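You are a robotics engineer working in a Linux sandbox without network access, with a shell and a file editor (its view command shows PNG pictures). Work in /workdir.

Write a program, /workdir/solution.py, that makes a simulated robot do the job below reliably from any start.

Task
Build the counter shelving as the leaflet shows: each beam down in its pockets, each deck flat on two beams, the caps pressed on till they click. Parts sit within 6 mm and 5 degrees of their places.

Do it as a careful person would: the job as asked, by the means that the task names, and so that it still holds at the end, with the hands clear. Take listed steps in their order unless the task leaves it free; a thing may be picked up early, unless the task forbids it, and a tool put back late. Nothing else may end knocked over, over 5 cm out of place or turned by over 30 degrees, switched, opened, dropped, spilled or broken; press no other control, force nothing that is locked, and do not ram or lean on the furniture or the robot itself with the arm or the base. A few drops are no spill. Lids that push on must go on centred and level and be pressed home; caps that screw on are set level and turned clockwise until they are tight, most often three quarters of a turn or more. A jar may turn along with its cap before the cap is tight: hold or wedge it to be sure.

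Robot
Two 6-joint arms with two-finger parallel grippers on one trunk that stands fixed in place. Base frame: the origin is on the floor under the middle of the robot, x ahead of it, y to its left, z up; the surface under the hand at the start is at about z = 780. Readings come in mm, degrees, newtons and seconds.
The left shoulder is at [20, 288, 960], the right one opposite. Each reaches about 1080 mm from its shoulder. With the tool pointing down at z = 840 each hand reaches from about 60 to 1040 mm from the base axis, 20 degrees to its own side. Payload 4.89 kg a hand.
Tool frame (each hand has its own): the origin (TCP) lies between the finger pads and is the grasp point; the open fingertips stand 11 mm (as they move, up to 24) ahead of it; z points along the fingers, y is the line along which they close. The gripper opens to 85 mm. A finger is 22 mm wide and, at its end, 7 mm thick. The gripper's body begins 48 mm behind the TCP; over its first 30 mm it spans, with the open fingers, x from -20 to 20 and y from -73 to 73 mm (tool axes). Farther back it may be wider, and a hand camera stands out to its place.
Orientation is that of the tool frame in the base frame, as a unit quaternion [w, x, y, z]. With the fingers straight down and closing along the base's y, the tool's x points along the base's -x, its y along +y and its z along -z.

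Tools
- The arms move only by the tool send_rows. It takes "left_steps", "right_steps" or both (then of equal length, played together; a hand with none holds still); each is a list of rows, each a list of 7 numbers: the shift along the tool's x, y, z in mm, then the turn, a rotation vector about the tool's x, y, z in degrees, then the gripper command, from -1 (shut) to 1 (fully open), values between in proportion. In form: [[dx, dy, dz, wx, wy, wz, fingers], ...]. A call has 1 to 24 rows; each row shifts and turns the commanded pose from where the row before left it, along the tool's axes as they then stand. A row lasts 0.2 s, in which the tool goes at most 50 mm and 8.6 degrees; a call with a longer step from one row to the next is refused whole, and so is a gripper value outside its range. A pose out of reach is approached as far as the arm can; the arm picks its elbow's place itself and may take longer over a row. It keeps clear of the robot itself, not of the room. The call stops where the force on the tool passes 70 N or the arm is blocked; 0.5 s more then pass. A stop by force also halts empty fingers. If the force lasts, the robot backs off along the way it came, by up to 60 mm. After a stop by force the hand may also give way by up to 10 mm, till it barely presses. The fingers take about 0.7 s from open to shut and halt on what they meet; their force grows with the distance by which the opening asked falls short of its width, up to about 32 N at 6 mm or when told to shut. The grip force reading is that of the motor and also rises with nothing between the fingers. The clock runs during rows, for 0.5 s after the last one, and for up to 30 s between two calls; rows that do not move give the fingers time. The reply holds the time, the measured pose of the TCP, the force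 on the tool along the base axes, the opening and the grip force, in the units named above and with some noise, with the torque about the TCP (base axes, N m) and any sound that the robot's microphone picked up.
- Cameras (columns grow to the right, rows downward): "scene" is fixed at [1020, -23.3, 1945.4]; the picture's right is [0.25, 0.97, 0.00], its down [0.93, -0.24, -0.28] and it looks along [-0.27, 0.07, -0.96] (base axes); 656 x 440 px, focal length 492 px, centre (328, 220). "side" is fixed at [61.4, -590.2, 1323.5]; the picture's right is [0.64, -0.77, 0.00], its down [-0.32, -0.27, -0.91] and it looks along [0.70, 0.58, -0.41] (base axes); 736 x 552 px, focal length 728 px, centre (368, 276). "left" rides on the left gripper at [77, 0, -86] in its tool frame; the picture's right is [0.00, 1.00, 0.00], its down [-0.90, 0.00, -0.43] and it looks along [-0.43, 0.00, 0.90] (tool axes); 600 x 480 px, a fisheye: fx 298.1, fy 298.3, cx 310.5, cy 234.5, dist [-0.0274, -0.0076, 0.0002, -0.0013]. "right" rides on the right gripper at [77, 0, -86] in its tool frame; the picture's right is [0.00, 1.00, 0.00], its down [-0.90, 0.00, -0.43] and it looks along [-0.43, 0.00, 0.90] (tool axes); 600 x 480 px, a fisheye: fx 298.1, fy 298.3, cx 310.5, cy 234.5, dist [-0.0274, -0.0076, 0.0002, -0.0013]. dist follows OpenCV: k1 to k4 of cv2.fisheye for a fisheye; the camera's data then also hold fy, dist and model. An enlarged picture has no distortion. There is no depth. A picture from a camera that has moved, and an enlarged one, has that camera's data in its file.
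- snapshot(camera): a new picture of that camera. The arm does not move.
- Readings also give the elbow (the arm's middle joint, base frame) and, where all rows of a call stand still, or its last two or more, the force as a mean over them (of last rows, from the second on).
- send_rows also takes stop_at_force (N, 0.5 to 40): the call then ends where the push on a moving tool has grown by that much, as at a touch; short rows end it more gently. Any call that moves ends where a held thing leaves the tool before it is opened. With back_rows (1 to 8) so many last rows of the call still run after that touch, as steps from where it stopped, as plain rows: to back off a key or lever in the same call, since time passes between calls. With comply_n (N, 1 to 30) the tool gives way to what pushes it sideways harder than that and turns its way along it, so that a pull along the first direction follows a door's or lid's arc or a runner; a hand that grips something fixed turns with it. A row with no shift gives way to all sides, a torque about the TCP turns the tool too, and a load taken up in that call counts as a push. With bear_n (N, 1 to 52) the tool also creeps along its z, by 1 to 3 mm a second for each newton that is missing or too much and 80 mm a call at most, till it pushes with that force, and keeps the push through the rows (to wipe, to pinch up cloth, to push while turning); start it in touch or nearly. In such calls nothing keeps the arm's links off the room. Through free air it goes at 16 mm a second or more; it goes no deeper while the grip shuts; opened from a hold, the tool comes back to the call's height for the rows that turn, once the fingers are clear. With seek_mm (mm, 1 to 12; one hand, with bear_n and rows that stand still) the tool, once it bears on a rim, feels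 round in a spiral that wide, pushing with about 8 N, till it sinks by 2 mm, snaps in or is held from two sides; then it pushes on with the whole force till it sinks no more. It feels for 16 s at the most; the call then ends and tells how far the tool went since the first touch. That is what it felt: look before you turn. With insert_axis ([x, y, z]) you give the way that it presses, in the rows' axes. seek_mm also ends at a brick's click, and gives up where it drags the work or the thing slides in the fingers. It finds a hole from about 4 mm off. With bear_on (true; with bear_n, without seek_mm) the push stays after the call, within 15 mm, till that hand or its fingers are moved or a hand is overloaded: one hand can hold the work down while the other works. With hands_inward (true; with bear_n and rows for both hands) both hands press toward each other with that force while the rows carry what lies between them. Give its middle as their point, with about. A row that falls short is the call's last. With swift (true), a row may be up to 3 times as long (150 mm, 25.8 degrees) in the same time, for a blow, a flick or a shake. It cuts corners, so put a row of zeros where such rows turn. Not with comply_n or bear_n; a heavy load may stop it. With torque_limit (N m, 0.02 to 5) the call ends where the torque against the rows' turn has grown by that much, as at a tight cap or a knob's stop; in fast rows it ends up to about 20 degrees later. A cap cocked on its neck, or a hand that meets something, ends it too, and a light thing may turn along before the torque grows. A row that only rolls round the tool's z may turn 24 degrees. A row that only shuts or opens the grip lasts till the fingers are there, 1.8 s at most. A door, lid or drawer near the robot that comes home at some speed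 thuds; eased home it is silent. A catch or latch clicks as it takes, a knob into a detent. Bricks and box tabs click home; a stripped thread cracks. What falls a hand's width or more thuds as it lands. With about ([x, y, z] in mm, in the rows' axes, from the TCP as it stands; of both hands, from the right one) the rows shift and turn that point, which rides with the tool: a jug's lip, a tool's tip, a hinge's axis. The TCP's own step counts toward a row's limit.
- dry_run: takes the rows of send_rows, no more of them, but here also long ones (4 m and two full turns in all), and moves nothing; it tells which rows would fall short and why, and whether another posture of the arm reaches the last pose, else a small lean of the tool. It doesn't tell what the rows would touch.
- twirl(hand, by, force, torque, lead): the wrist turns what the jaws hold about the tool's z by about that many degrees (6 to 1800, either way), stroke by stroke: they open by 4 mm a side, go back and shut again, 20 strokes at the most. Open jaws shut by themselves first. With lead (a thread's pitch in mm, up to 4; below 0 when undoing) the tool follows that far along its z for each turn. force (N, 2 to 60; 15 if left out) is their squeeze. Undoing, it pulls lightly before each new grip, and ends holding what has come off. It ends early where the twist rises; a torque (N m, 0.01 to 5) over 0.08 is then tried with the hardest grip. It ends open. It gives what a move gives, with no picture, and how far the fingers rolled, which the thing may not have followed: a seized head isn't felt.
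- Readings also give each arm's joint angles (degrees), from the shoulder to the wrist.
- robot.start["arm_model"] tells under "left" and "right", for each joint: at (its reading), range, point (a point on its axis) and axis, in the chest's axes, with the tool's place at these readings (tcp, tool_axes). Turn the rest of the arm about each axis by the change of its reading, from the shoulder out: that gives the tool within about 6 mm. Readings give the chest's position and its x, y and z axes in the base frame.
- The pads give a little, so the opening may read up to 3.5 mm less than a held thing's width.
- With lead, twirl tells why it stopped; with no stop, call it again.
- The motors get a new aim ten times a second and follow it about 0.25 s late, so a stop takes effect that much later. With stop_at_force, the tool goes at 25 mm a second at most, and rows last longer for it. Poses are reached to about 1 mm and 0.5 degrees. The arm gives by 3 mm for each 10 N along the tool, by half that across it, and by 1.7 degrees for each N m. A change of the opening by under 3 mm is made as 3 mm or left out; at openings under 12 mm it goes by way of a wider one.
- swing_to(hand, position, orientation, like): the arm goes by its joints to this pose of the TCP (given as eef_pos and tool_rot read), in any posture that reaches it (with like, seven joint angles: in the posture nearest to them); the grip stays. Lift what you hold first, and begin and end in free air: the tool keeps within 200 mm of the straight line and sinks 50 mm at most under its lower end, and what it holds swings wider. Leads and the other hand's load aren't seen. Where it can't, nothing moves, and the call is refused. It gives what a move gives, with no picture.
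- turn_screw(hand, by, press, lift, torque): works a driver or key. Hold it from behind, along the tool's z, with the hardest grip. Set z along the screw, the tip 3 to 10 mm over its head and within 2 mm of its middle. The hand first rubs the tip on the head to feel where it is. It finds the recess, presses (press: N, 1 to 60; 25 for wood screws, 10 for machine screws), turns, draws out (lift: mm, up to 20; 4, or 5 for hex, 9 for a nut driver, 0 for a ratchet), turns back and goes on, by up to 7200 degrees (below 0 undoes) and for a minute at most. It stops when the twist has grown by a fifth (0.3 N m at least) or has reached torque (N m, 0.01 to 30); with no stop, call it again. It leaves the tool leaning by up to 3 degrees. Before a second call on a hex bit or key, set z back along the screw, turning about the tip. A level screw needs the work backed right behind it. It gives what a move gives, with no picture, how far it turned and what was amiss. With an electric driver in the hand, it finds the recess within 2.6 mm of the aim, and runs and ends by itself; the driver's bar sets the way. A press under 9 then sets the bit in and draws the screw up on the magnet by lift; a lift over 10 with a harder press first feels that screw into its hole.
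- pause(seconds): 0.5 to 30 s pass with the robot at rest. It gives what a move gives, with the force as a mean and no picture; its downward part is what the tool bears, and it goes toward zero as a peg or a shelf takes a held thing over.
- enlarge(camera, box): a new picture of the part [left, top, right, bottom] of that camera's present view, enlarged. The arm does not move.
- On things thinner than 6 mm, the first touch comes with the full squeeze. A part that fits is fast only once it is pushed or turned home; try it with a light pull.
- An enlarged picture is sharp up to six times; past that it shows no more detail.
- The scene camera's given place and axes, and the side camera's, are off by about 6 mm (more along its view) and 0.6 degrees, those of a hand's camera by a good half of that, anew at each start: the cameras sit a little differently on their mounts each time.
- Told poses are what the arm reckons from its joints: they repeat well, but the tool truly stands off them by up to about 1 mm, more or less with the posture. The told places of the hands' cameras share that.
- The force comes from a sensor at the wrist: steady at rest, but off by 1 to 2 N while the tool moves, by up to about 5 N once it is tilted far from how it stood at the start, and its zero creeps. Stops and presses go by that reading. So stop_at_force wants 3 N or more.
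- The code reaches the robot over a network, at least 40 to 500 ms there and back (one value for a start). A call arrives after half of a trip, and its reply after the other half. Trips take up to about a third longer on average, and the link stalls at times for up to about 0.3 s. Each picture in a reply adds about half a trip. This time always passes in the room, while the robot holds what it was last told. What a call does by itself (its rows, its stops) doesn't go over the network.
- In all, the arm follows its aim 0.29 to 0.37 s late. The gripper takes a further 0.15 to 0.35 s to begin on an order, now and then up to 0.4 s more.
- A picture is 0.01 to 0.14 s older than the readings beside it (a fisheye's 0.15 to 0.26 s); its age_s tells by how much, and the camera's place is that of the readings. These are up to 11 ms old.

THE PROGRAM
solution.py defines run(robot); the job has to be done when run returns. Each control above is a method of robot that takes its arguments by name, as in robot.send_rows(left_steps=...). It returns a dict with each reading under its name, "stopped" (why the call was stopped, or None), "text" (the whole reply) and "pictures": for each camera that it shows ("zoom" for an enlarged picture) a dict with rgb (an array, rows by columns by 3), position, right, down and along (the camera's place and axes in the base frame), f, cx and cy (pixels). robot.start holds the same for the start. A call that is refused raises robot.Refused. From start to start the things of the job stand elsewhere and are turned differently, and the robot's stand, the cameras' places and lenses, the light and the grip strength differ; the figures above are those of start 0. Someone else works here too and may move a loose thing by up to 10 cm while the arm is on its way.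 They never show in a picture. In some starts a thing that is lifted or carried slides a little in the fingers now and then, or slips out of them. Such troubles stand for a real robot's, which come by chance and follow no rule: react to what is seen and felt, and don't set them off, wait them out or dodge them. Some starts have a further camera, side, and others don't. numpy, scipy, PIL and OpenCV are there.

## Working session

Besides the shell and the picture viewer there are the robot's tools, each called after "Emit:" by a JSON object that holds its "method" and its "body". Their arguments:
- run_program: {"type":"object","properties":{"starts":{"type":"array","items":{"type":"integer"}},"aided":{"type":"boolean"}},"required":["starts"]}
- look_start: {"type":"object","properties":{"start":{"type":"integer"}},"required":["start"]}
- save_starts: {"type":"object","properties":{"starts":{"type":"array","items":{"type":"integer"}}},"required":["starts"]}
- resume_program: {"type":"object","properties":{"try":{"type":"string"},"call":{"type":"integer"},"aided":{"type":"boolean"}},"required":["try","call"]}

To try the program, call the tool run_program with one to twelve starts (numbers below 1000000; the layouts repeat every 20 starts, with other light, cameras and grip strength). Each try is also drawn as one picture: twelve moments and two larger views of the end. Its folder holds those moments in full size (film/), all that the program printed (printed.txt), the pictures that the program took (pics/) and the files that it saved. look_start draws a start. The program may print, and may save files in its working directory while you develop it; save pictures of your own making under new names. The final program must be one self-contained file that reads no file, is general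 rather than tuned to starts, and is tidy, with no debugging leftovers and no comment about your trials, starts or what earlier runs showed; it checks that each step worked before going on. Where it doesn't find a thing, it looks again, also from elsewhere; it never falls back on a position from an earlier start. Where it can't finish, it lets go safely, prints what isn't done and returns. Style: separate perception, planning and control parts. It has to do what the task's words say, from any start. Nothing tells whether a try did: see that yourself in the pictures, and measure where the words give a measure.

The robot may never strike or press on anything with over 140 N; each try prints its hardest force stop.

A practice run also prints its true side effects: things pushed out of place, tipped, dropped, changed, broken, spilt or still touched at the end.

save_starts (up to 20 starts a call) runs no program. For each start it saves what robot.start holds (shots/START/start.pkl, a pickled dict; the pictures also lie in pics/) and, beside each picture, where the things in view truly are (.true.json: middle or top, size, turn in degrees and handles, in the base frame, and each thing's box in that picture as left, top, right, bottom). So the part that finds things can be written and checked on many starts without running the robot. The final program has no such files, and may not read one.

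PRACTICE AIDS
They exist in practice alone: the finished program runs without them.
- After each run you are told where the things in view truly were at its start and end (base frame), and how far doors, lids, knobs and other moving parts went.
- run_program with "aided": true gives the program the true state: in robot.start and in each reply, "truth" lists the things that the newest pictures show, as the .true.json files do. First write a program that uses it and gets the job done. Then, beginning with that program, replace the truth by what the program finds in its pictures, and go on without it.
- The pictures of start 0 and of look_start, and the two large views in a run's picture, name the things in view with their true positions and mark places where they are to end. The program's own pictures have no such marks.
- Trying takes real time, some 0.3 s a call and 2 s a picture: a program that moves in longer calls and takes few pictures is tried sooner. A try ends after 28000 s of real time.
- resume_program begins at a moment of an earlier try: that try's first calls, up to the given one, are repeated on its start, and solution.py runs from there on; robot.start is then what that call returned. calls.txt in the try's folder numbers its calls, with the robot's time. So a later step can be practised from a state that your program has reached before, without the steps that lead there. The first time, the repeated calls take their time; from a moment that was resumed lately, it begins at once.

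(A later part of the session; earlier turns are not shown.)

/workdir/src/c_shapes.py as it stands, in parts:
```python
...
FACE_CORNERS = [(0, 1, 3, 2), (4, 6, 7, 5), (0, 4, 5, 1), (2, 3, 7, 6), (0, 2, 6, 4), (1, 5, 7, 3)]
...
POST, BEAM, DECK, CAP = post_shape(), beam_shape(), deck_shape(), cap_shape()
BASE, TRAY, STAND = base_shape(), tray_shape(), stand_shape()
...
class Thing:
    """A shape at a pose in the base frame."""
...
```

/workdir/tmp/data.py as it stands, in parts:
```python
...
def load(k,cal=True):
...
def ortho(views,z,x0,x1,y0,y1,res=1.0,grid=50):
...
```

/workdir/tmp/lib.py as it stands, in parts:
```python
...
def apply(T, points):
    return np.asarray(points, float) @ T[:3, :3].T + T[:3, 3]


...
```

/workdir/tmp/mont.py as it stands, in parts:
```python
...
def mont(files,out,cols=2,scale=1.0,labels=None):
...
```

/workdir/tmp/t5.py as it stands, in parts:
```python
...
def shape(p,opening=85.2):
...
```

```bash
cd /workdir; cat src/f_find.py src/g_paths.py src/k_arm.py
```

```text
# ---------------------------------------------------------------- perception: finding things

TABLE_Z = 780.0
BENCH = np.array([(520.0, -800.0, TABLE_Z), (1270.0, 800.0, TABLE_Z)])


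def ramp(values, low, high):
    return np.clip((values - low) / (high - low), 0, 1)


# How well a pixel fits each surface, from its lightness, redness and blueness against the table's.
COLOURS = {
    "post": lambda light, red, blue: ramp(-light, 0.7, 1.15) * ramp(blue - red, 0.12, 0.27),
    "beam": lambda light, red, blue: ramp(-red, 0.26, 0.4),
    "cap": lambda light, red, blue: ramp(red, 0.32, 0.46),
    "white": lambda light, red, blue: ramp(light, -0.1, 0.2) * ramp(blue, 0.04, 0.1) * ramp(red, -0.2, -0.12),
    "mat": lambda light, red, blue: ramp(blue - red, 0.14, 0.22) * ramp(-light, -0.05, 0.1),
    "base": lambda light, red, blue: ramp(blue + red, 0.04, 0.09) * ramp(blue, 0.13, 0.18) * ramp(-light, -0.15, 0.0),
    "table": lambda light, red, blue: ramp(red - blue, -0.19, -0.13) * ramp(-red, -0.13, -0.09) * ramp(light, -1.9, -1.6),
}


def tone_of(colours):
    logs = np.log(colours)
    return np.stack([logs.mean(-1), logs[..., 0] - logs[..., 1], logs[..., 2] - logs[..., 1]], -1)


def grid_of(low, high, step):
    return np.stack(np.meshgrid(*(np.arange(a, b + 1e-6, s) for a, b, s in zip(low, high, step)), indexing="ij"), -1)


def bench_tones(view):
    uv = view.project(grid_of(*BENCH, (12, 12, 1)).reshape(-1, 3))[0]
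    uv = uv[view.contains(uv)]
    return tone_of(sample(view.blurred(1.5), uv)) if len(uv) else np.zeros((0, 3))


def learn_table_tone(views):
    """Finds each camera's colour of the table: the commonest among the warm ones on the bench."""
    for camera in {view.camera for view in views}:
        tones = np.vstack([bench_tones(view) for view in views if view.camera is camera])
        tones = tones[tones[:, 1] - tones[:, 2] > np.median(tones[:, 1] - tones[:, 2])]
        tone = np.median(tones, 0)
        for width in (0.08, 0.05, 0.04):
            tone = np.median(tones[np.abs(tones - tone)[:, 1:].max(1) < width], 0)
        camera.table_tone = tone


def colour_map(view, name):
    if "tones" not in view.layers:
        table = view.camera.table_tone.copy()
        tones = bench_tones(view)
        bare = tones[np.abs(tones - table)[:, 1:].max(1) < 0.04, 0]
        if len(bare) > 30:
            table[0] = np.clip(np.percentile(bare, 70), table[0] - 0.3, table[0] + 0.3)
        view.layers["tones"] = (tone_of(view.blurred(0.7)) - table).astype(np.float32)
    fitting = COLOURS[name](*view.layers["tones"].transpose(2, 0, 1))
    return cv2.morphologyEx(fitting, cv2.MORPH_CLOSE, np.ones((5, 5), np.uint8)) if name == "post" else fitting


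class Evidence:
    """For each cell of a space, the share of the views that show a colour there, and their number."""

    def __init__(self, views, colour, low, high, step, hiders=()):
        self.low, self.step = np.array(low, float), np.array(step, float)
        self.cells = grid_of(low, high, step).astype(np.float32)
        total, self.count = np.zeros((2, *self.cells.shape[:3]), np.float32)
        for view in views:
            uv, depth = view.project(self.cells)
            inside = view.contains(uv) & (depth > 40)
            if inside.any():
                limit = np.where(cv2.dilate(view.covered(view.blockers), np.ones((7, 7), np.uint8)), 0, view.depths(hiders))
                column, row = uv[inside].round().astype(int).T
                seen = depth[inside] < limit[row, column] - 1
                total[inside] += colour_map(view, colour)[row, column] * seen
                self.count[inside] += seen
        self.share = total / np.maximum(self.count, 1)

    def keep_thin(self, width):
        size = int(width / self.step[0]) | 1
        self.share -= ndimage.grey_opening(self.share, (size, size, 1))

    def scan(self, inside, outside, rotations, heights, least):
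        """Yields the poses at which a template fits, best first. What a pose explains is not used again."""
        votes = ((self.share - 0.3) * np.minimum(self.count / 2, 1)).astype(np.float32)
        points = np.vstack([inside, outside])
        weights = np.r_[np.full(len(inside), 1 / len(inside)), np.full(len(outside), -1 / max(len(outside), 1))]
        pad = int(np.linalg.norm(points, axis=1).max() / self.step[0]) + 2
        votes = np.pad(votes.transpose(2, 0, 1), ((1, 1), (2 * pad, 2 * pad), (2 * pad, 2 * pad)))
        shown = np.argwhere(votes.max(0) > 0.25)
        if not len(shown):
            return
        (i0, j0), (i1, j1) = np.maximum(shown.min(0) - pad // 2, 2 * pad), shown.max(0) + pad // 2
        options = list(itertools.product(rotations, heights))
        shifts = np.array([np.round((points @ R.T + (z - self.low[2]) * Z) / self.step) for R, z in options], int)
        shifts[..., 2] = np.clip(shifts[..., 2] + 1, 0, len(votes) - 1)
        best, which = np.full((i1 - i0, j1 - j0), -np.inf, np.float32), np.zeros((i1 - i0, j1 - j0), int)
        for n, shift in enumerate(shifts):
            score = np.zeros_like(best)
            for (i, j, k), weight in zip(shift, weights):
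                cv2.scaleAdd(votes[k, i0 + i:i1 + i, j0 + j:j1 + j], weight, score, score)
            which[score > best] = n
            best = np.maximum(best, score)
        rows, columns = np.nonzero(best > least)
        cells = shifts[which[rows, columns]] + np.column_stack([rows + i0, columns + j0, 0 * rows])[:, None]
        while len(cells):
            scores = votes[cells[..., 2], cells[..., 0], cells[..., 1]] @ weights
            n = int(np.argmax(scores))
            if scores[n] < least:
                return
            R, z = options[which[rows[n], columns[n]]]
            yield pose((*(self.low[:2] + (np.array([rows[n] + i0, columns[n] + j0]) - 2 * pad) * self.step[:2]), z), R)
            for i, j, k in cells[n, :len(inside)]:
                near = votes[max(k - 4, 0):k + 5, i - 3:i + 4, j - 3:j + 4]
                near[:] = np.minimum(near, 0)


def turns(first, last, step, then=np.eye(3)):
    return [rot(Z, angle) @ then for angle in np.arange(first, last + 1e-6, step)]


def sheet(x, y, step, R=np.eye(3)):
    return grid_of((x[0], y[0], 0), (x[1], y[1], 0), (step, step, 1)).reshape(-1, 3) @ R.T


def frame(half_x, half_y, step):
    points = sheet((-half_x, half_x), (-half_y, half_y), step)
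    return points[(np.abs(points[:, :2]) > (half_x - step / 2, half_y - step / 2)).any(1)]


NOTHING = np.zeros((0, 3))
LEVEL = np.array([30.0, 30.0, 10.0, 0.02, 0.02, 10.0])


def first_fitting(poses, shape, views, others, reaches, slack, least, tries=4):
    found = (fit(Thing(shape, T), views, others, reaches, slack) for T in itertools.islice(poses, tries))
    return next((thing for thing in found if thing.score > least), None)


def find_stand(views):
    """The leaflet's stand, upright or toppled onto its back."""
    evidence = Evidence(views, "white", BENCH[0] + 5 * Z, BENCH[1] + 290 * Z, (10, 10, 10))
    panel = sheet((20, 280), (-190, 190), 63.3, STAND_FOLD)
    beside = np.vstack([sheet((20, 280), (y, y), 32, STAND_FOLD) for y in (-232, 232)] + [sheet((325, 325), (-190, 190), 63, STAND_FOLD)])
    plate, beside_plate = sheet((15, 175), (-190, 190), 53.3), np.vstack([sheet((15, 175), (y, y), 20) for y in (-232, 232)])
    guesses = [*itertools.islice(evidence.scan(panel, beside, turns(-30, 30, 3), [TABLE_Z + 4], 0.1), 1),
               *itertools.islice(evidence.scan(np.vstack([plate, panel[:21]]), beside_plate, turns(-30, 30, 3, rot(Y, 87)),
                                               [TABLE_Z + 195], 0.1), 1)]
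    guesses = [Thing(STAND, shifted(T, back * X)) for T in guesses for back in (-30, -15, 0, 15)]
    stand = best_fit(guesses, views, reaches=(20, 15, 8, 4, 2)) if guesses else None
    return stand if stand and stand.score > 0.35 else None


def find_tray(views, hiders):
    top = TABLE_Z + MAT_THICKNESS
    evidence = Evidence(views, "mat", BENCH[0] + 8 * Z, BENCH[1] + 8 * Z, (5, 5, 5), hiders)
    inside = np.vstack([sheet((-50, 265), (y, y), 35) for y in (-428, -230, 230, 428)] + [sheet((x, x), (-420, 420), 60) for x in (-52, 76)])
    outside = np.vstack([sheet((-50, 265), (y, y), 35) for y in (-453, 453)] + [sheet((-75, -75), (-420, 420), 60)]
                        + [sheet((290, 290), (y, y + 180), 45) for y in (-420, 240)])
    return first_fitting(evidence.scan(inside, outside, turns(-20, 20, 1), [top], 0.2), TRAY, views, hiders, (8, 5, 3, 1.5), LEVEL, 0.25)


def find_base(views, hiders, top):
    evidence = Evidence(views, "base", (*BENCH[0, :2], top), (*BENCH[1, :2], top), (4, 4, 4), hiders)
    poses = evidence.scan(frame(58, 130, 14.5), frame(80, 152, 16), turns(-45, 45, 1.5), [top], 0.15)
    return first_fitting(poses, BASE, views, hiders, (8, 5, 3, 1.5, 1), LEVEL, 0.35)


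def rod(axis, half_length, step):
    return np.linspace(-half_length, half_length, 1 + round(2 * half_length / step))[:, None] * axis


LYING_POST = np.column_stack([Y, Z, X])


def part_guesses(shape, views, hiders, low, high):
    """Yields, for each likely place of such a part, the poses that it might have there."""
    colour = "white" if shape is DECK else shape.kind
    heights = np.arange(low[2] + 7, high[2] + 1, 7.0)
    evidence = Evidence(views, colour, (*low[:2], low[2] + 7), (*high[:2], high[2] + 14), (4, 4, 7), hiders)
    evidence.keep_thin(24 if shape is DECK else 56)
    if shape is POST:
        tall = Evidence(views, colour, (*low[:2], low[2] + 40), (*high[:2], low[2] + 240), (4, 4, 25), hiders)
        tall.keep_thin(56)
        for T in tall.scan(rod(Z, 87.5, 25), NOTHING, [np.eye(3)], [low[2] + 140], 0.38):
            yield [shifted(T, -11 * Z) @ pose(rotation=R) for flip in (0, 180) for R in turns(0, 150, 30, rot(X, flip))]
        slants = [R for slope in (0, -6, 6, -13, 13) for R in turns(0, 177, 3, rot(Y, slope) @ LYING_POST)]
        for T in evidence.scan(rod(Z, 120, 10), NOTHING, slants, heights[:-1], 0.07):
            yield [T @ pose(rotation=rot(Y, flip) @ rot(Z, roll)) for flip in (0, 180) for roll in (0, 45, 90, 135)]
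    elif shape is BEAM:
        slants = [R for slope in (0, -7, 7) for R in turns(0, 177, 3, rot(Y, slope))]
        for T in evidence.scan(rod(X, 92, 9), NOTHING, slants, heights[:-1], 0.15):
            yield [T @ pose(rotation=rot(X, roll)) for roll in range(0, 360, 45)]
    elif shape is DECK:
        for T in evidence.scan(rod(Y, 32, 6), NOTHING, turns(0, 176, 4), heights[3:], 0.15):
            yield [shifted(T, down * Z) for down in (-34, -28, -22)]
    else:
        for T in evidence.scan(grid_of((-6, -6, -4), (6, 6, 4), (6, 6, 8)).reshape(-1, 3), NOTHING, [np.eye(3)], heights[:-1], 0.25):
            yield [T @ pose(rotation=R) for lying in (np.eye(3), rot(X, 90), rot(Y, 90)) for R in turns(0, 150, 30, lying)]


LEAST_SCORE = {"post": 0.3, "beam": 0.3, "deck": 0.35, "cap": 0.4}


def find_parts(shape, views, known, wanted, low=BENCH[0], high=BENCH[1] + 56 * Z):
    """Up to wanted parts of a shape that aren't among the known things."""
    found = []
    hiders = [thing for thing in known if thing.shape is STAND]
    for guesses in itertools.islice(part_guesses(shape, views, hiders, low, high), 3 * wanted + 8):
        part = best_fit([Thing(shape, T) for T in guesses], views, known + found, (7, 4, 2, 1))
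        fresh = Solids([thing for thing in known + found if thing.shape is shape]).clearance(part.spheres()) > -5
        if part.score > LEAST_SCORE[shape.kind] and part.support > 25 and fresh:
            found.append(part)
            if len(found) == wanted:
                break
    return found


# ---------------------------------------------------------------- planning: free space and paths

def strung(a, b, radius, count):
    return np.column_stack([np.linspace(a, b, count), np.full(count, radius)])


def link_spheres(joints):
    """Spheres round the upper arm and forearm, and round the wrist."""
    base, elbow, wrist, flange, n, k = joints
    limbs = [strung(base + 138 * n, elbow + 138 * n, 58, 8), strung(elbow, elbow + 138 * n, 60, 3),
             strung(elbow + 7 * n, wrist + 7 * n, 44, 9)]
    hub = flange - 100 * k
    return np.vstack(limbs), np.vstack([strung(wrist - 14 * n, hub, 43, 5), strung(hub - 12 * k, flange + 8 * k, 42, 4)])


class Space:
    """The room that one arm has among things and the other arm, with a load in its hand or without."""

    def __init__(self, kinematics, things, other_arm, opening, load=None):
        self.kinematics, self.solids, self.other_arm = kinematics, Solids(things), other_arm
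        self.hand = hand_spheres(int(round(opening)))
        self.load = None if load is None else load.spheres()
        self.rng = np.random.default_rng(0)

    def hand_room(self, T, enough=30.0):
        return self.solids.clearance(moved(T, self.hand), enough)

    def load_room(self, T, enough=30.0):
        return enough if self.load is None else self.solids.clearance(moved(T, self.load), enough)

    def arm_room(self, q, enough=30.0):
        """Clearance of the links from things, and of the whole arm from the robot."""
        T, joints = self.kinematics.chain(q)
        limbs, wrist = link_spheres(joints)
        room = min(self.solids.clearance(limbs[8:], enough + 5), self.solids.clearance(wrist, enough + 5)) - 5
        front = moved(T, self.hand[::3] if self.load is None else np.vstack([self.hand[::3], self.load[::3]]))
        room = min(room, sphere_gap(front, limbs) - 5)
        return min(room, sphere_gap(np.vstack([front, limbs, wrist]), self.other_arm) - 8)

    def room(self, q, enough=30.0):
        T = self.kinematics.forward(q)
        return min(self.hand_room(T, enough), self.load_room(T, enough), self.arm_room(q, enough))

    def posture(self, T):
        """Joint angles for a tool pose, with the wrist on the side that all paths keep to."""
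        return next((q for q in self.kinematics.inverse(T) if q[4] > 14), None)

    def line(self, A, B, step=8.0):
        """Postures along a straight move of the tool, or None if the arm can't follow it."""
        distance, angle = gap(A, B)
        postures = []
        for t in np.linspace(0, 1, 2 + int(max(distance, 4 * angle) / step)):
            q = self.posture(blend(A, B, t))
            if q is None or postures and np.abs(q - postures[-1]).max() > 25:
                return None
            postures.append(q)
        return postures

    def free(self, a, b, need):
        """Whether the joints can go straight from a to b; steps as far as the clearance allows."""
        length = max(sweep(a, b), 1e-6)
        done = 0.0
        while done < length:
            room = self.room(a + (b - a) * done / length, 60.0)
            if room < need:
                return False
            done += max(room - need / 2, 5.0) * 1.3
        return True

    def path(self, start, goal, need=12.0):
        """Postures that lead from start to goal, or None."""
        need = max(min(need, self.room(start) - 1, self.room(goal) - 1), -1.0)
        if self.free(start, goal, need):
            return [start, goal]
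        for height in (60, 130, 220):
            points = [start, self.raised(start, height), self.raised(goal, height), goal]
            if all(self.free(a, b, need) for a, b in zip(points, points[1:])):
                return self.shortened(points, need)
        points = self.explore(start, goal, need)
        return points and self.shortened(points, need)

    def raised(self, q, height):
        T = self.kinematics.forward(q)
        inward = unit((self.kinematics.base * self.kinematics.flip - T[:3, 3]) * (1, 1, 0))
        options = (self.posture(shifted(T, height * Z + back * inward)) for back in (0, 40, 100, 180))
        return next((p for p in options if p is not None and p[2] > 20), q)

    def explore(self, start, goal, need, rounds=700):
        """Grows a tree from each end until they meet."""
        trees = [([start], [-1]), ([goal], [-1])]
        low = np.maximum(np.minimum(start, goal) - (30, 35, 35, 50, 45, 60), self.kinematics.LOW)
        high = np.minimum(np.maximum(start, goal) + (30, 15, 45, 50, 45, 60), self.kinematics.HIGH)
        low[4] = max(low[4], 16)

        def grow(tree, target, reach):
            nodes, parents = tree
            nearest = int(np.argmin(sweep(np.array(nodes), target)))
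            q = nodes[nearest] + (target - nodes[nearest]) * min(1, reach / max(sweep(nodes[nearest], target), 1e-6))
            if self.room(q) < need or not self.free(nodes[nearest], q, need):
                return False
            nodes.append(q)
            parents.append(nearest)
            return True

        def branch(tree):
            chain, i = [], len(tree[0]) - 1
            while i >= 0:
                chain.append(tree[0][i])
                i = tree[1][i]
            return chain

        for turn in range(rounds):
            one, other = trees[turn % 2], trees[1 - turn % 2]
            if grow(one, self.rng.uniform(low, high), self.rng.choice((40, 150))) and grow(other, one[0][-1], 1e6):
                return branch(trees[0])[::-1] + branch(trees[1])[1:]
        return None

    def shortened(self, points, need):
        for _ in range(2):
            points = [p for a, b in zip(points, points[1:]) for p in (a, (a + b) / 2)] + points[-1:]
            kept, i = [points[0]], 0
            while i < len(points) - 1:
                i = next(j for j in range(len(points) - 1, i, -1) if j == i + 1 or self.free(points[i], points[j], need))
                kept.append(points[i])
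            points = kept[::-1]
        return points


def sweep(a, b):
    """About how far (mm) the hand and its load move between two postures."""
    d = np.radians(b - a)
    pitch = d[..., 1] + d[..., 2] - d[..., 3]
    return np.sqrt((850 * d[..., 0]) ** 2 + (430 * d[..., 1]) ** 2 + (400 * (d[..., 1] + d[..., 2])) ** 2
                   + (330 * pitch) ** 2 + (300 * d[..., 4]) ** 2 + (160 * d[..., 5]) ** 2)


def sphere_gap(a, b):
    return float((spatial.distance.cdist(a[:, :3], b[:, :3]) - a[:, 3:] - b[:, 3]).min())


# ---------------------------------------------------------------- control: arms and cameras

class Trouble(Exception):
    """A step didn't go as planned."""


class Arm:
    """Turns tool poses into rows, and keeps track of the commanded pose and of what the hand holds."""

    def __init__(self, rig, side):
        self.rig, self.side = rig, side
        self.kinematics = Kinematics(side, rig.robot.start)
        self.aim, self.opening, self.load = self.T, MAX_OPENING, None

    def reading(self, name):
        return np.array(self.rig.reply[f"{self.side}_{name}"], float)

    @property
    def T(self):
        w, x, y, z = self.reading("tool_rot")
        return pose(self.reading("eef_pos"), Rotation.from_quat([x, y, z, w]).as_matrix())

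    @property
    def q(self):
        return self.reading("joint angles")[[0, 1, 3, 4, 5, 6]]

    @property
    def force(self):
        return self.reading("ft_force")

    @property
    def width(self):
        return float(self.reading("grip_width"))

    @property
    def other(self):
        return self.rig.arms["left" if self.side == "right" else "right"]

    def held(self):
        return Thing(self.load.shape, self.T @ self.load.T)

    def spheres(self):
        parts = [*link_spheres(self.kinematics.chain(self.q)[1]), moved(self.T, hand_spheres(round(self.width)))]
        return np.vstack(parts + ([self.held().spheres()[::2]] if self.load else []))

    def send(self, poses, **options):
        """Goes through the poses, a row each. Returns why it was stopped, or None."""
        fingers = 2 * self.opening / MAX_OPENING - 1
        for first in range(0, len(poses), 24):
            chunk = [self.aim, *poses[first:first + 24]]
            steps = [inv(a) @ b for a, b in zip(chunk, chunk[1:])]
            rows = [[*np.round(s[:3, 3], 3).tolist(), *np.round(turn_of(s[:3, :3]), 4).tolist(), fingers] for s in steps]
            stopped = self.rig.call("send_rows", **{self.side + "_steps": rows}, **options)["stopped"]
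            self.aim = self.T if stopped else chunk[-1]
            if stopped:
                return stopped
        return None

    def follow(self, points, speed=45.0, settle=1):
        """Moves through postures, easing in and out. speed is in mm per row."""
        fine = [self.kinematics.forward(a + (b - a) * t) for a, b in zip(points, points[1:])
                for t in np.linspace(0, 1, 2 + int(sweep(a, b) / 4))[1:]]
        steps = [gap(a, b) for a, b in zip([self.aim] + fine, fine)]
        rows = np.cumsum([max(d / speed, a / min(7.4, speed / 3)) for d, a in steps])
        marks = np.r_[0.5, np.linspace(0.5, rows[-1] - 0.4, 1 + math.ceil(max(rows[-1] - 0.9, 0)))[1:]]
        poses = [fine[min(i, len(fine) - 1)] for i in np.searchsorted(rows, marks)] + [fine[-1]] * (1 + settle)
        stopped = self.send(poses)
        if stopped:
            raise Trouble(f"the {self.side} arm was stopped: {stopped}")
        if gap(self.T, self.aim)[0] > 3:
            self.aim = self.T

    def straight(self, T, speed=20.0, settle=0, **options):
        """Moves the tool along a line. Returns why it was stopped, or None."""
        distance, angle = gap(self.aim, T)
        count = max(1, math.ceil(max(distance / speed, angle / min(7.0, speed / 2))))
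        return self.send([blend(self.aim, T, (i + 1) / count) for i in range(count)] + [T] * settle, **options)

    def rest(self, rows=3):
        self.send([self.aim] * rows)

    def set_opening(self, opening):
        self.opening = float(np.clip(opening, 0, MAX_OPENING))
        self.send([self.aim])


class Rig:
    """The robot's arms and cameras, and its latest readings."""

    def __init__(self, robot):
        self.robot, self.reply = robot, robot.start
        self.arms = {side: Arm(self, side) for side in ("right", "left")}
        self.cameras = {name: Camera(p) for name, p in robot.start["pictures"].items()}

    def call(self, control, **arguments):
        try:
            self.reply = getattr(self.robot, control)(**arguments)
        except self.robot.Refused as refusal:
            raise Trouble(f"{control} was refused: {refusal}") from refusal
        return self.reply

    def picture(self, name, crop):
        zoom = self.robot.enlarge(camera=name, box=crop)["pictures"]["zoom"]
        hands = [Thing(hand_shape(round(arm.width)), arm.T) for arm in self.arms.values()]
        return View(zoom, self.cameras[name], hands, self.arms[name].width if name in self.arms else None)

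    def picture_of(self, arm, points, least=100):
        camera = self.cameras[arm.side]
        return self.picture(arm.side, camera.crop(apply(inv(arm.T @ CAMERA_MOUNT @ camera.correction), points), least))
```

```bash
cd /workdir; cat tmp/data.py tmp/t12.py tmp/e4.py tmp/build.sh tmp/lib.sh; cat tmp/t8.py | head -40
```

```text
import os,sys,glob,json,pickle,time
os.system('/workdir/tmp/lib.sh'); sys.path.insert(0,'/workdir/tmp')
from lib import *
from mont import mont
np.set_printoptions(precision=2,suppress=True,linewidth=170)
def folder(k): return sorted(glob.glob(f'/workdir/runs/0[01][019]_start{k}'))[-1]
def pic(f):
    p=json.load(open(f.replace('.png','.json'))); p['rgb']=cv2.imread(f)[:,:,::-1].copy(); return p
KS=list(range(20))
def load(k,cal=True):
    d=folder(k)
    cams={n:Camera(pic(f'{d}/pics/000_{n}.png')) for n in('right','left')}
    meta=pickle.load(open(d+'/survey.pkl','rb'))
    views=[View(pic(f),cams[s],[Thing(hand_shape(85),T) for T in Ts],o) for f,(s,o,Ts) in zip(sorted(glob.glob(d+'/pics/*zoom.png')),meta)]
    truth={}
    for t in pickle.load(open(d+'/truth.pkl','rb')):
        for x in t or []: truth[(x['name'],tuple(x['centre']))]=x
    if cal:
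        f=f'/workdir/tmp/cal/{k}.pkl'
        if not os.path.exists(f):
            calibrate(views); os.makedirs('/workdir/tmp/cal',exist_ok=True); pickle.dump({n:c.correction for n,c in cams.items()},open(f,'wb'))
        for n,c in pickle.load(open(f,'rb')).items(): cams[n].correction=c
    return views,list(truth.values()),cams
def vec(T): return np.r_[T[:3,3],turn_of(T[:3,:3])]
def draw(view,things,others=(),scale=1,img=None):
    im=cv2.resize(view.rgb[:,:,::-1],None,fx=scale,fy=scale,interpolation=cv2.INTER_CUBIC) if img is None else img
    for t in things:
        s=Sighting(view,t,Solids([t,*[o for o in others if o is not t],*view.blockers]))
        if not len(s.edges): continue
        s.match(t.T,1)
        for p,w,o in zip(view.project(s.points)[0],s.weight,s.offset):
            g=w*np.exp(-0.5*(o/(1.8*math.hypot(.25,.6*s.pixel)))**2)
            cv2.circle(im,tuple((((p+.5)*scale-.5)*16).round().astype(int)),16,(0,int(255*g),int(255*(1-g))),-1,cv2.LINE_AA,4)
    return im
def wire(view,things,scale=1,img=None,col=(255,255,0)):
    im=cv2.resize(view.rgb[:,:,::-1],None,fx=scale,fy=scale,interpolation=cv2.INTER_CUBIC) if img is None else img
    for t in things:
        for s in t.shape.solids:
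            uv,d=view.project(apply(t.T,s))
            if d.min()<15 or np.abs(uv).max()>1e4: continue
            uv=(((uv+.5)*scale-.5)*16).round().astype(np.int32)
            for f in FACE_CORNERS: cv2.polylines(im,[uv[list(f)]],True,col,1,cv2.LINE_AA,4)
    return im
def ortho(views,z,x0,x1,y0,y1,res=1.0,grid=50):
    xs=np.arange(x1,x0,-res); ys=np.arange(y1,y0,-res)
    P=np.stack([*np.meshgrid(xs,ys,indexing='ij'),np.full((len(xs),len(ys)),z)],-1); st=[]
    for v in views:
        uv,d=v.project(P); im=sample(v.rgb.astype(np.float32),uv)
        m=v.contains(uv)&(sample(cv2.dilate(v.covered(v.blockers),np.ones((9,9),np.uint8)),uv)==0)&(d>50)
        im[~m]=np.nan; st.append(im)
    import warnings
    with warnings.catch_warnings():
        warnings.simplefilter('ignore'); im=np.nan_to_num(np.nanmedian(st,0))
    im=np.clip((im/255)**0.7*300,0,255).astype(np.uint8)[:,:,::-1].copy()
    if grid:
        for x in np.arange(math.ceil(x0/grid)*grid,x1,grid):
            r=int((x1-x)/res); im[r:r+1,::4]=(0,255,255); cv2.putText(im,str(int(x)),(2,r-2),0,.45,(0,0,255),1)
        for y in np.arange(math.ceil(y0/grid)*grid,y1,grid):
            c=int((y1-y)/res); im[::4,c:c+1]=(0,255,255); cv2.putText(im,str(int(y)),(c+2,im.shape[0]-4),0,.45,(0,0,255),1)
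    return im
def refine(factory,p,cases,rounds=4,fixed=(),slack=FREE,reach0=(6,3,1.5,1)):
    """cases: list of [views,T,others]"""
    p=np.array(p,float)
    for it in range(rounds):
        sh=factory(p); sh2=[factory(p+1e-4*e) for e in np.eye(len(p))]
        H=np.eye(len(p))*.01; g=np.zeros(len(p)); sc=[]
        sh.edges=np.c_[sh.edges,np.arange(len(sh.edges))]
        for c in cases:
            t=fit(Thing(sh,c[1]),c[0],c[2],reach0 if it<2 else (2,1),slack); sc.append(t.score)
            if t.score<.15: continue
            c[1]=t.T; S=sightings_of(t,c[0],c[2]); reach=reach0[0] if it==0 else 3 if it==1 else 1.5
            for s in S: s.match(t.T,reach)
            off=np.concatenate([s.offset for s in S]); w=np.concatenate([s.weight for s in S])/(1+(off/max(reach/2.5,.7))**2)**2
            G=np.vstack([s.gradient for s in S])@t.T[:3,:3]; idx=np.concatenate([s.edges[:,20] for s in S]).astype(int)
            Jp=np.stack([(G*(q.edges[idx,:3]-sh.edges[idx,:3])).sum(1)/1e-4 for q in sh2],1)
            Jt=np.vstack([s.jacobian(t.at) for s in S]); Jt=np.hstack([Jt[:,:3]@t.T[:3,:3],Jt[:,3:]@t.T[:3,:3]])
            P=np.linalg.solve((Jt.T*w)@Jt+np.diag(slack**-2.),(Jt.T*w)); Jr=Jp-Jt@(P@Jp); r=off-Jt@(P@off)
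            H+=(Jr.T*w)@Jr; g+=(Jr.T*w)@r
        for i in fixed: H[i,i]+=1e9
        p=p+np.linalg.solve(H,g); print(p,round(np.mean(sc),3),round(np.min(sc),2))
    return p
def centre(truth):
    b=np.array([x['centre'] for x in truth if 'beam' in x['name']])
    return np.array([50*round((np.median(b[:,0])-698)/70)+658,50*round((np.median(b[:,1])+330)/50),0.])
from data import *
KIND={'shelving post':POST,'shelving beam':BEAM,'shelving deck':DECK,'post cap':CAP}
def world(k):
    views,truth,cams=load(k); t0=time.time(); learn_table_tone(views)
    stand=find_stand(views); known=[stand] if stand else []
    tray=find_tray(views,known); base=find_base(views,known,796.)
    msg=f'{k} '+' '.join(f'{t.shape.kind}{vec(t.T).round(0)}{t.score:.2f}' if t else 'NONE' for t in(stand,tray,base))+f' {time.time()-t0:.0f}s\n'
    known+=[t for t in(tray,base) if t]
    for sh,n in((POST,4),(BEAM,6),(DECK,3),(CAP,4)):
        t0=time.time(); f=find_parts(sh,views,known,n); known+=f; msg+=f'  {sh.kind} {len(f)}/{n} {time.time()-t0:.0f}s:'
        tr=np.array([x['centre'] for x in truth if KIND[x['name']] is sh])
        for t in f:
            c=apply(t.T,(0,0,11.5)) if sh is DECK else t.at; msg+=f' {np.linalg.norm(tr-c,axis=1).min():.1f}({t.score:.2f})'
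    pickle.dump([(t.shape.kind,t.T,t.score) for t in known],open(f'cal/w{k}.pkl','wb'))
    return msg
if __name__=='__main__':
    from multiprocessing import Pool
    cv2.setNumThreads(1)
    for m in Pool(2).imap(world,[int(a) for a in sys.argv[1:]] or [k for k in KS if k!=14]): print(m,flush=True)

import pickle
def aim_camera(eye,target,roll):
    z=unit(np.asarray(target,float)-eye)
    y=unit(np.cross(z,rot(Z,roll)@Y)); x=np.cross(y,z)
    return pose(eye,np.column_stack([x,y,z])@rot(X,-13))@inv(CAMERA_MOUNT)
SURVEY=[((640,-40,1180),(790,240),-45),((660,110,1170),(790,100),0),((690,420,1170),(820,380),5),((760,660,1140),(830,350),60),((870,540,1150),(990,210),65),((780,280,1200),(970,260),0)]
def run(robot):
    rig=Rig(robot); out=[]; truth=[]
    en=robot.enlarge
    class R:
        def __getattr__(s,n): return getattr(robot,n)
        def enlarge(s,**k):
            r=en(**k); truth.append(r.get('truth')); return r
    rig.robot=R()
    room=[Thing(Shape('room',[block((560,1500),(-1200,1200),(0,1045)),block((-200,150),(-600,600),(0,830))]),np.eye(4))]
    for side,s in (('right',-1),('left',1)):
        arm=rig.arms[side]
        for a in (arm.other,):
            sp=Space(a.kinematics,room,arm.spheres(),85)
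            a.follow(sp.path(a.q,sp.posture(pose((400,-s*450,1150),np.diag([-1.,1,-1])))))
        sp=Space(arm.kinematics,room,arm.other.spheres(),85)
        for eye,tg,roll in SURVEY:
            T=aim_camera(np.array([eye[0],75+s*eye[1],eye[2]]),(tg[0],75+s*tg[1],790),-s*roll)
            for back in (0,30,60,100):
                q=sp.posture(shifted(T,back*unit([-1,s*0.3,0])))
                if q is not None and q[2]>20: break
            p=q is not None and sp.path(arm.q,q)
            if not p: print('no path',side,eye); continue
            arm.follow(p,settle=2)
            v=rig.picture(side,[130,5,490,355])
            out.append((side,v.opening,[b.T for b in v.blockers]))
    pickle.dump(out,open('survey.pkl','wb')); pickle.dump(truth,open('truth.pkl','wb'))
#!/bin/bash
# usage: build.sh extra.py ...   (concatenates src + extras into solution.py)
cd /workdir; cat src/*.py "$@" > solution.py; python3 -m py_compile solution.py
#!/bin/bash
# builds tmp/lib.py (all sources) for offline tests without touching solution.py
cd /workdir; cat src/*.py > tmp/lib.py
from data import *
def crop(v,c,r,out=620):
    uv,d=v.project(np.array(c,float)); R=r*v.f/d
    M=np.array([[out/2/R,0,out/2-uv[0]*out/2/R],[0,out/2/R,out/2-uv[1]*out/2/R]])
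    im=cv2.warpAffine(v.rgb[:,:,::-1],M,(out,out),flags=cv2.INTER_CUBIC)
    return np.clip((im/255)**0.6*290,0,255).astype(np.uint8)[::-1,::-1]
if __name__=='__main__':
    ims=[]
    for k,c in((0,(900,100,850)),(7,(1000,100,850)),(19,(1000,50,850))):
        views,truth,cams=load(k)
        ims+=[crop(views[4],np.add(c,(0,-100,0)),230),crop(views[10],np.add(c,(0,100,0)),230),crop(views[3],np.add(c,(0,-100,0)),230)]
    mont(ims,'m1.png',3,1,'abcdefghi')
```

View /workdir/start0/pics/000_side.png

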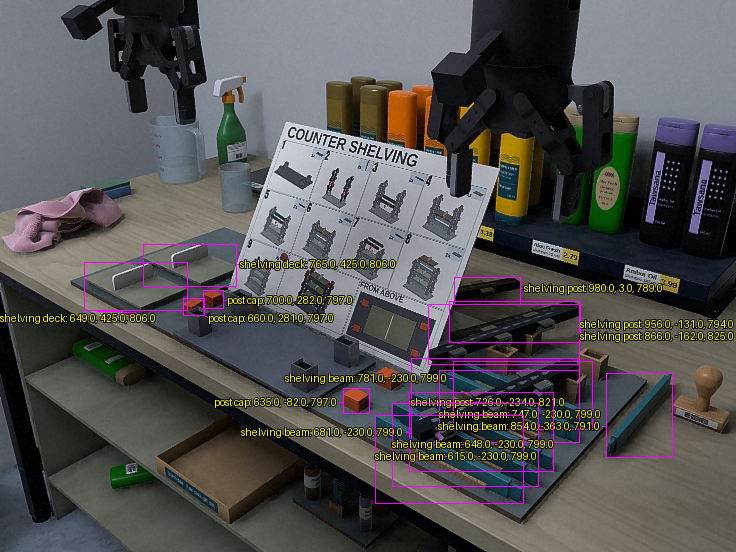

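```bash
cd /workdir/tmp; cat mont.py; export OMP_NUM_THREADS=1; time python3 t12.py
```

```text
import sys,cv2,numpy as np,os
def mont(files,out,cols=2,scale=1.0,labels=None):
    ims=[]
    for i,f in enumerate(files):
        im=cv2.imread(f) if isinstance(f,str) and os.path.exists(f) else (f if not isinstance(f,str) else np.zeros((100,100,3),np.uint8))
        if scale!=1: im=cv2.resize(im,None,fx=scale,fy=scale,interpolation=cv2.INTER_AREA if scale<1 else cv2.INTER_CUBIC)
        im=im.copy()
        cv2.putText(im,str(labels[i]) if labels else str(f)[-30:],(5,18),cv2.FONT_HERSHEY_SIMPLEX,0.55,(0,255,255),2)
        ims.append(im)
    h=max(i.shape[0] for i in ims);w=max(i.shape[1] for i in ims)
    rows=(len(ims)+cols-1)//cols
    M=np.zeros((rows*h,cols*w,3),np.uint8)
    for k,im in enumerate(ims):
        M[k//cols*h:k//cols*h+im.shape[0],k%cols*w:k%cols*w+im.shape[1]]=im
    cv2.imwrite(out,M)
if __name__=='__main__':
    mont(sys.argv[4:],sys.argv[1],int(sys.argv[2]),float(sys.argv[3]))
0 stand[750. 100. 785.   0.   0.  -1.]0.82 tray[658.  99. 788.   0.   0.   0.]0.42 base[658.  99. 796.   0.   0.  -1.]0.62 2s
  post 4/4 5s: 0.7(0.75) 0.9(0.77) 227.2(0.82) 1.4(0.78)  beam 6/6 3s: 0.7(0.83) 4.4(0.53) 4.6(0.60) 568.7(0.55) 2.3(0.51) 627.6(0.53)  deck 3/3 2s: 244.3(0.38) 344.7(0.38) 0.6(0.74)  cap 4/4 3s: 0.9(0.75) 1.0(0.76) 65.3(0.77) 0.7(0.81)
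1 stand[929.  46. 975.   1.  87.  -1.]0.75 tray[658.  50. 789.   0.  -0.  -0.]0.45 base[658.  51. 796.   0.   0.   2.]0.59 2s
  post 4/4 5s: 1.2(0.74) 327.4(0.61) 318.8(0.57) 7.4(0.58)  beam 6/6 3s: 6.2(0.61) 2.9(0.67) 3.8(0.60) 5.0(0.58) 8.5(0.50) 26.5(0.50)  deck 3/3 3s: 0.9(0.82) 0.9(0.77) 306.6(0.38)  cap 4/4 3s: 1.7(0.76) 323.7(0.70) 1.2(0.79) 1.2(0.77)
2 stand[945.  44. 975.  -2.  87.   2.]0.76 tray[658.  50. 788.   0.  -0.   0.]0.41 NONE 2s
  post 4/4 5s: 12.9(0.41) 274.6(0.52) 1.8(0.72) 324.8(0.55)  beam 6/6 3s: 4.4(0.71) 4.4(0.67) 4.9(0.66) 5.1(0.59) 788.2(0.44) 1.9(0.54)  deck 3/3 2s: 0.9(0.73) 1.1(0.81) 0.9(0.84)  cap 4/4 3s: 1.8(0.75) 1.5(0.69) 48.6(0.67) 1.5(0.65)
3 stand[926.  92. 975.   2.  87.  -2.]0.75 tray[659. 100. 789.   0.  -0.   0.]0.45 NONE 2s
  post 4/4 5s: 1.3(0.82) 376.1(0.53) 367.4(0.39) 1.3(0.81)  beam 6/6 3s: 10.4(0.65) 4.3(0.72) 1.2(0.71) 6.1(0.71) 2.9(0.77) 6.9(0.60)  deck 3/3 2s: 1.6(0.76) 2.9(0.64) 720.5(0.38)  cap 4/4 3s: 1.1(0.80) 52.6(0.77) 1.9(0.81) 1.6(0.73)
4 stand[748.  51. 785.   0.   0.  -2.]0.80 tray[658.  49. 789.   0.   0.   0.]0.36 NONE 2s
  post 4/4 5s: 1.2(0.73) 0.7(0.76) 229.6(0.80) 32.1(0.42)  beam 6/6 3s: 2.8(0.64) 5.2(0.58) 4.0(0.61) 5.9(0.57) 785.1(0.50) 631.3(0.56)  deck 3/3 2s: 232.6(0.50) 0.8(0.72) 359.7(0.36)  cap 3/4 4s: 0.3(0.65) 1.1(0.73) 1.2(0.71)
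5 stand[740.  53. 794.   0.   3.  -3.]0.83 tray[658.  50. 788.   0.   0.   0.]0.42 base[659.  50. 797.   0.   0.  -1.]0.60 2s
  post 4/4 5s: 12.7(0.38) 3.8(0.58) 1.1(0.81) 1.6(0.77)  beam 6/6 3s: 5.1(0.62) 1.3(0.72) 3.0(0.60) 7.0(0.58) 6.5(0.63) 10.7(0.63)  deck 3/3 2s: 337.0(0.93) 244.3(0.46) 169.4(0.72)  cap 4/4 3s: 1.6(0.76) 1.2(0.75) 49.7(0.71) 1.2(0.74)
6 stand[790.  59. 788.   0.  -0.  -0.]0.69 tray[657.  52. 789.   0.   0.   0.]0.38 base[659.  49. 799.  -0.   0.  -0.]0.52 2s
  post 4/4 5s: 5.1(0.74) 4.0(0.75) 13.2(0.52) 2.9(0.68)  beam 6/6 3s: 5.7(0.57) 6.2(0.51) 6.8(0.62) 16.1(0.53) 17.8(0.58) 4.5(0.73)  deck 3/3 2s: 146.1(0.36) 2.3(0.74) 279.2(0.38)  cap 4/4 2s: 2.8(0.70) 2.0(0.63) 65.4(0.68) 2.1(0.73)
7 stand[932. 100. 975.   1.  87.  -1.]0.74 tray[657.  99. 788.   0.  -0.  -0.]0.46 NONE 2s
  post 4/4 5s: 0.9(0.74) 0.6(0.87) 1.1(0.77) 232.2(0.46)  beam 6/6 3s: 5.1(0.66) 1.0(0.69) 0.4(0.74) 4.3(0.69) 1.6(0.66) 18.0(0.58)  deck 3/3 2s: 356.6(0.36) 1.6(0.78) 1.5(0.83)  cap 4/4 2s: 1.3(0.76) 1.5(0.75) 64.2(0.72) 1.8(0.72)
8 stand[750. 106. 784.   0.   0.  -1.]0.72 tray[658. 102. 788.  -0.  -0.   0.]0.42 base[659. 102. 795.  -0.  -0.  -0.]0.52 2s
  post 4/4 4s: 2.5(0.81) 3.2(0.71) 2.4(0.73) 24.2(0.52)  beam 6/6 2s: 3.7(0.60) 4.7(0.64) 9.3(0.61) 7.9(0.49) 5.6(0.53) 7.9(0.62)  deck 3/3 1s: 152.1(0.49) 339.6(0.40) 2.6(0.77)  cap 4/4 3s: 3.6(0.57) 65.9(0.62) 2.4(0.59) 2.4(0.70)
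9 stand[740.  52. 785.  -0.   0.  -0.]0.81 tray[656.  49. 788.  -0.  -0.   0.]0.40 base[658.  49. 796.  -0.   0.  -0.]0.59 2s
  post 4/4 3s: 548.9(0.45) 11.4(0.56) 454.3(0.38) 374.3(0.82)  beam 6/6 2s: 5.1(0.58) 3.6(0.52) 575.8(0.54) 781.2(0.44) 526.3(0.48) 643.6(0.53)  deck 3/3 2s: 1.6(0.81) 154.1(0.59) 357.0(0.52)  cap 4/4 3s: 1.4(0.79) 0.5(0.72) 630.0(0.41) 626.4(0.42)
10 stand[750. -43. 785.  -0.   0.  -1.]0.79 tray[658. -51. 788.   0.   0.   0.]0.38 NONE 2s
  post 4/4 4s: 15.6(0.57) 243.0(0.45) 1.3(0.72) 7.6(0.39)  beam 6/6 3s: 4.9(0.61) 4.4(0.58) 1.8(0.64) 4.0(0.62) 6.5(0.61) 778.0(0.51)  deck 3/3 2s: 0.9(0.77) 410.2(0.73) 0.9(0.73)  cap 4/4 3s: 0.5(0.74) 0.7(0.82) 65.5(0.69) 0.3(0.65)
11 stand[733.  52. 794.   0.   2.  -0.]0.83 tray[658.  51. 788.  -0.   0.   0.]0.37 NONE 2s
  post 4/4 5s: 2.4(0.72) 2.8(0.74) 3.0(0.63) 305.2(0.40)  beam 6/6 3s: 2.3(0.65) 2.3(0.45) 4.4(0.46) 579.0(0.55) 3.9(0.48) 775.7(0.49)  deck 3/3 2s: 488.9(0.84) 357.9(0.92) 164.2(0.71)  cap 4/4 3s: 61.9(0.62) 2.6(0.72) 2.2(0.71) 2.0(0.72)
12 stand[746. -44. 789.   0.   1.  -2.]0.79 tray[659. -52. 789.  -0.  -0.   0.]0.36 base[661. -51. 796.   0.   0.   0.]0.54 2s
  post 4/4 4s: 305.2(0.49) 1.7(0.72) 13.0(0.32) 2.0(0.56)  beam 6/6 3s: 6.7(0.61) 16.6(0.54) 3.9(0.58) 4.6(0.61) 584.8(0.54) 644.0(0.57)  deck 3/3 2s: 1.8(0.65) 153.8(0.49) 337.0(0.37)  cap 2/4 2s: 1.9(0.69) 2.6(0.62)
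13 stand[800.  51. 787.  -0.   0.  -0.]0.78 tray[708.  51. 789.  -0.   0.   0.]0.37 base[708.  51. 797.   0.   0.  -1.]0.54 2s
  post 4/4 7s: 2.6(0.69) 105.8(0.41) 24.6(0.41) 2.7(0.73)  beam 6/6 3s: 2.5(0.64) 2.3(0.66) 3.1(0.59) 3.9(0.61) 7.6(0.56) 2.8(0.60)  deck 3/3 2s: 234.4(0.36) 0.9(0.74) 341.8(0.39)  cap 4/4 3s: 2.2(0.67) 2.0(0.71) 2.3(0.70) 33.7(0.71)
15 stand[937. -56. 973.  -3.  85.   3.]0.74 tray[657. -50. 788.   0.   0.  -0.]0.45 base[657. -50. 796.   0.   0.  -0.]0.66 2s
  post 4/4 4s: 1.7(0.71) 8.5(0.45) 6.9(0.44) 327.2(0.47)  beam 6/6 3s: 1.1(0.67) 1.7(0.60) 753.2(0.51) 5.9(0.58) 5.2(0.55) 805.3(0.36)  deck 3/3 2s: 1.5(0.72) 0.8(0.77) 0.7(0.80)  cap 4/4 3s: 0.8(0.73) 0.8(0.79) 0.5(0.77) 75.3(0.70)
16 stand[801.  53. 785.   0.   0.  -1.]0.85 tray[708.  50. 788.   0.   0.  -0.]0.48 base[709.  50. 796.   0.   0.  -0.]0.62 2s
  post 4/4 4s: 0.7(0.85) 3.2(0.71) 0.8(0.80) 0.9(0.71)  beam 6/6 3s: 2.1(0.76) 2.2(0.72) 6.5(0.61) 3.7(0.62) 3.7(0.60) 4.6(0.60)  deck 3/3 1s: 155.5(0.47) 338.7(0.42) 1.0(0.73)  cap 4/4 3s: 1.0(0.80) 1.0(0.78) 111.1(0.72) 1.0(0.83)
17 stand[750. 153. 785.   0.   0.  -2.]0.85 tray[659. 149. 788.   0.   0.   0.]0.45 NONE 2s
  post 4/4 4s: 1.5(0.69) 521.9(0.34) 2.2(0.73) 2.2(0.71)  beam 6/6 3s: 1.4(0.69) 3.2(0.65) 2.1(0.66) 1.6(0.68) 4.6(0.60) 17.7(0.52)  deck 3/3 2s: 155.9(0.48) 1.3(0.74) 1.4(0.81)  cap 4/4 3s: 1.6(0.75) 1.4(0.76) 1.7(0.73) 66.3(0.69)
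18 stand[844. 149. 785.   0.   0.   1.]0.82 tray[656. 149. 788.   0.  -0.   0.]0.41 NONE 2s
  post 4/4 5s: 0.6(0.83) 0.6(0.72) 11.4(0.38) 473.3(0.42)  beam 6/6 3s: 1.9(0.67) 1.8(0.72) 1.1(0.62) 3.1(0.61) 830.4(0.53) 26.2(0.47)  deck 3/3 2s: 1.1(0.68) 0.8(0.79) 0.9(0.78)  cap 4/4 3s: 1.8(0.75) 1.1(0.72) 65.6(0.75) 1.3(0.70)
19 stand[931.  53. 973.  -4.  85.   4.]0.67 tray[658.  49. 788.   0.   0.  -0.]0.42 base[658.  49. 795.   0.   0.   0.]0.58 2s
  post 4/4 5s: 0.6(0.80) 12.6(0.41) 293.9(0.50) 1.2(0.71)  beam 6/6 3s: 4.6(0.68) 2.5(0.64) 2.8(0.63) 3.5(0.64) 786.9(0.47) 755.2(0.36)  deck 3/3 2s: 1.8(0.62) 0.9(0.79) 1.4(0.74)  cap 4/4 3s: 0.6(0.74) 1.3(0.73) 1.1(0.65) 1.0(0.73)
real	2m22.509s
user	4m29.465s
sys	0m3.677s
```

```bash
cd /workdir/tmp; cat > t13.py <<'EOF'
from data import *
SH={s.kind:s for s in(POST,BEAM,DECK,CAP,BASE,TRAY,STAND)}
def top(k,res=1.6,box=(540,1300,-700,760),z=795):
    views,truth,cams=load(k); x0,x1,y0,y1=box
    im=ortho(views,z,*box,res=res,grid=100)
    px=lambda p:np.stack([(y1-p[...,1])/res,(x1-p[...,0])/res],-1)
    for kind,T,s in pickle.load(open(f'cal/w{k}.pkl','rb')):
        if kind in('tray',): continue
        t=Thing(SH[kind],T); col={'post':(255,0,255),'beam':(255,255,0),'deck':(0,255,0),'cap':(0,128,255)}.get(kind,(255,255,255))
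        for so in t.shape.solids[:2 if kind!='post' else 1]:
            uv=(px(apply(T,so))*16).astype(np.int32)
            for f in FACE_CORNERS: cv2.polylines(im,[uv[list(f)]],True,col,1,cv2.LINE_AA,4)
        cv2.putText(im,f'{s:.2f} z{T[2,3]:.0f}',tuple(px(T[:3,3]).astype(int)),0,.38,col,1)
    for x in truth: cv2.circle(im,tuple(px(np.array(x['centre'],float)).astype(int)),3,(0,0,255),-1)
    return im
if __name__=='__main__':
    ks=[int(a) for a in sys.argv[1:]]
    mont([top(k) for k in ks],'m1.png',2,1,ks)
EOF
python3 t13.py 0 1 9 5
```

```text
(no output)
```

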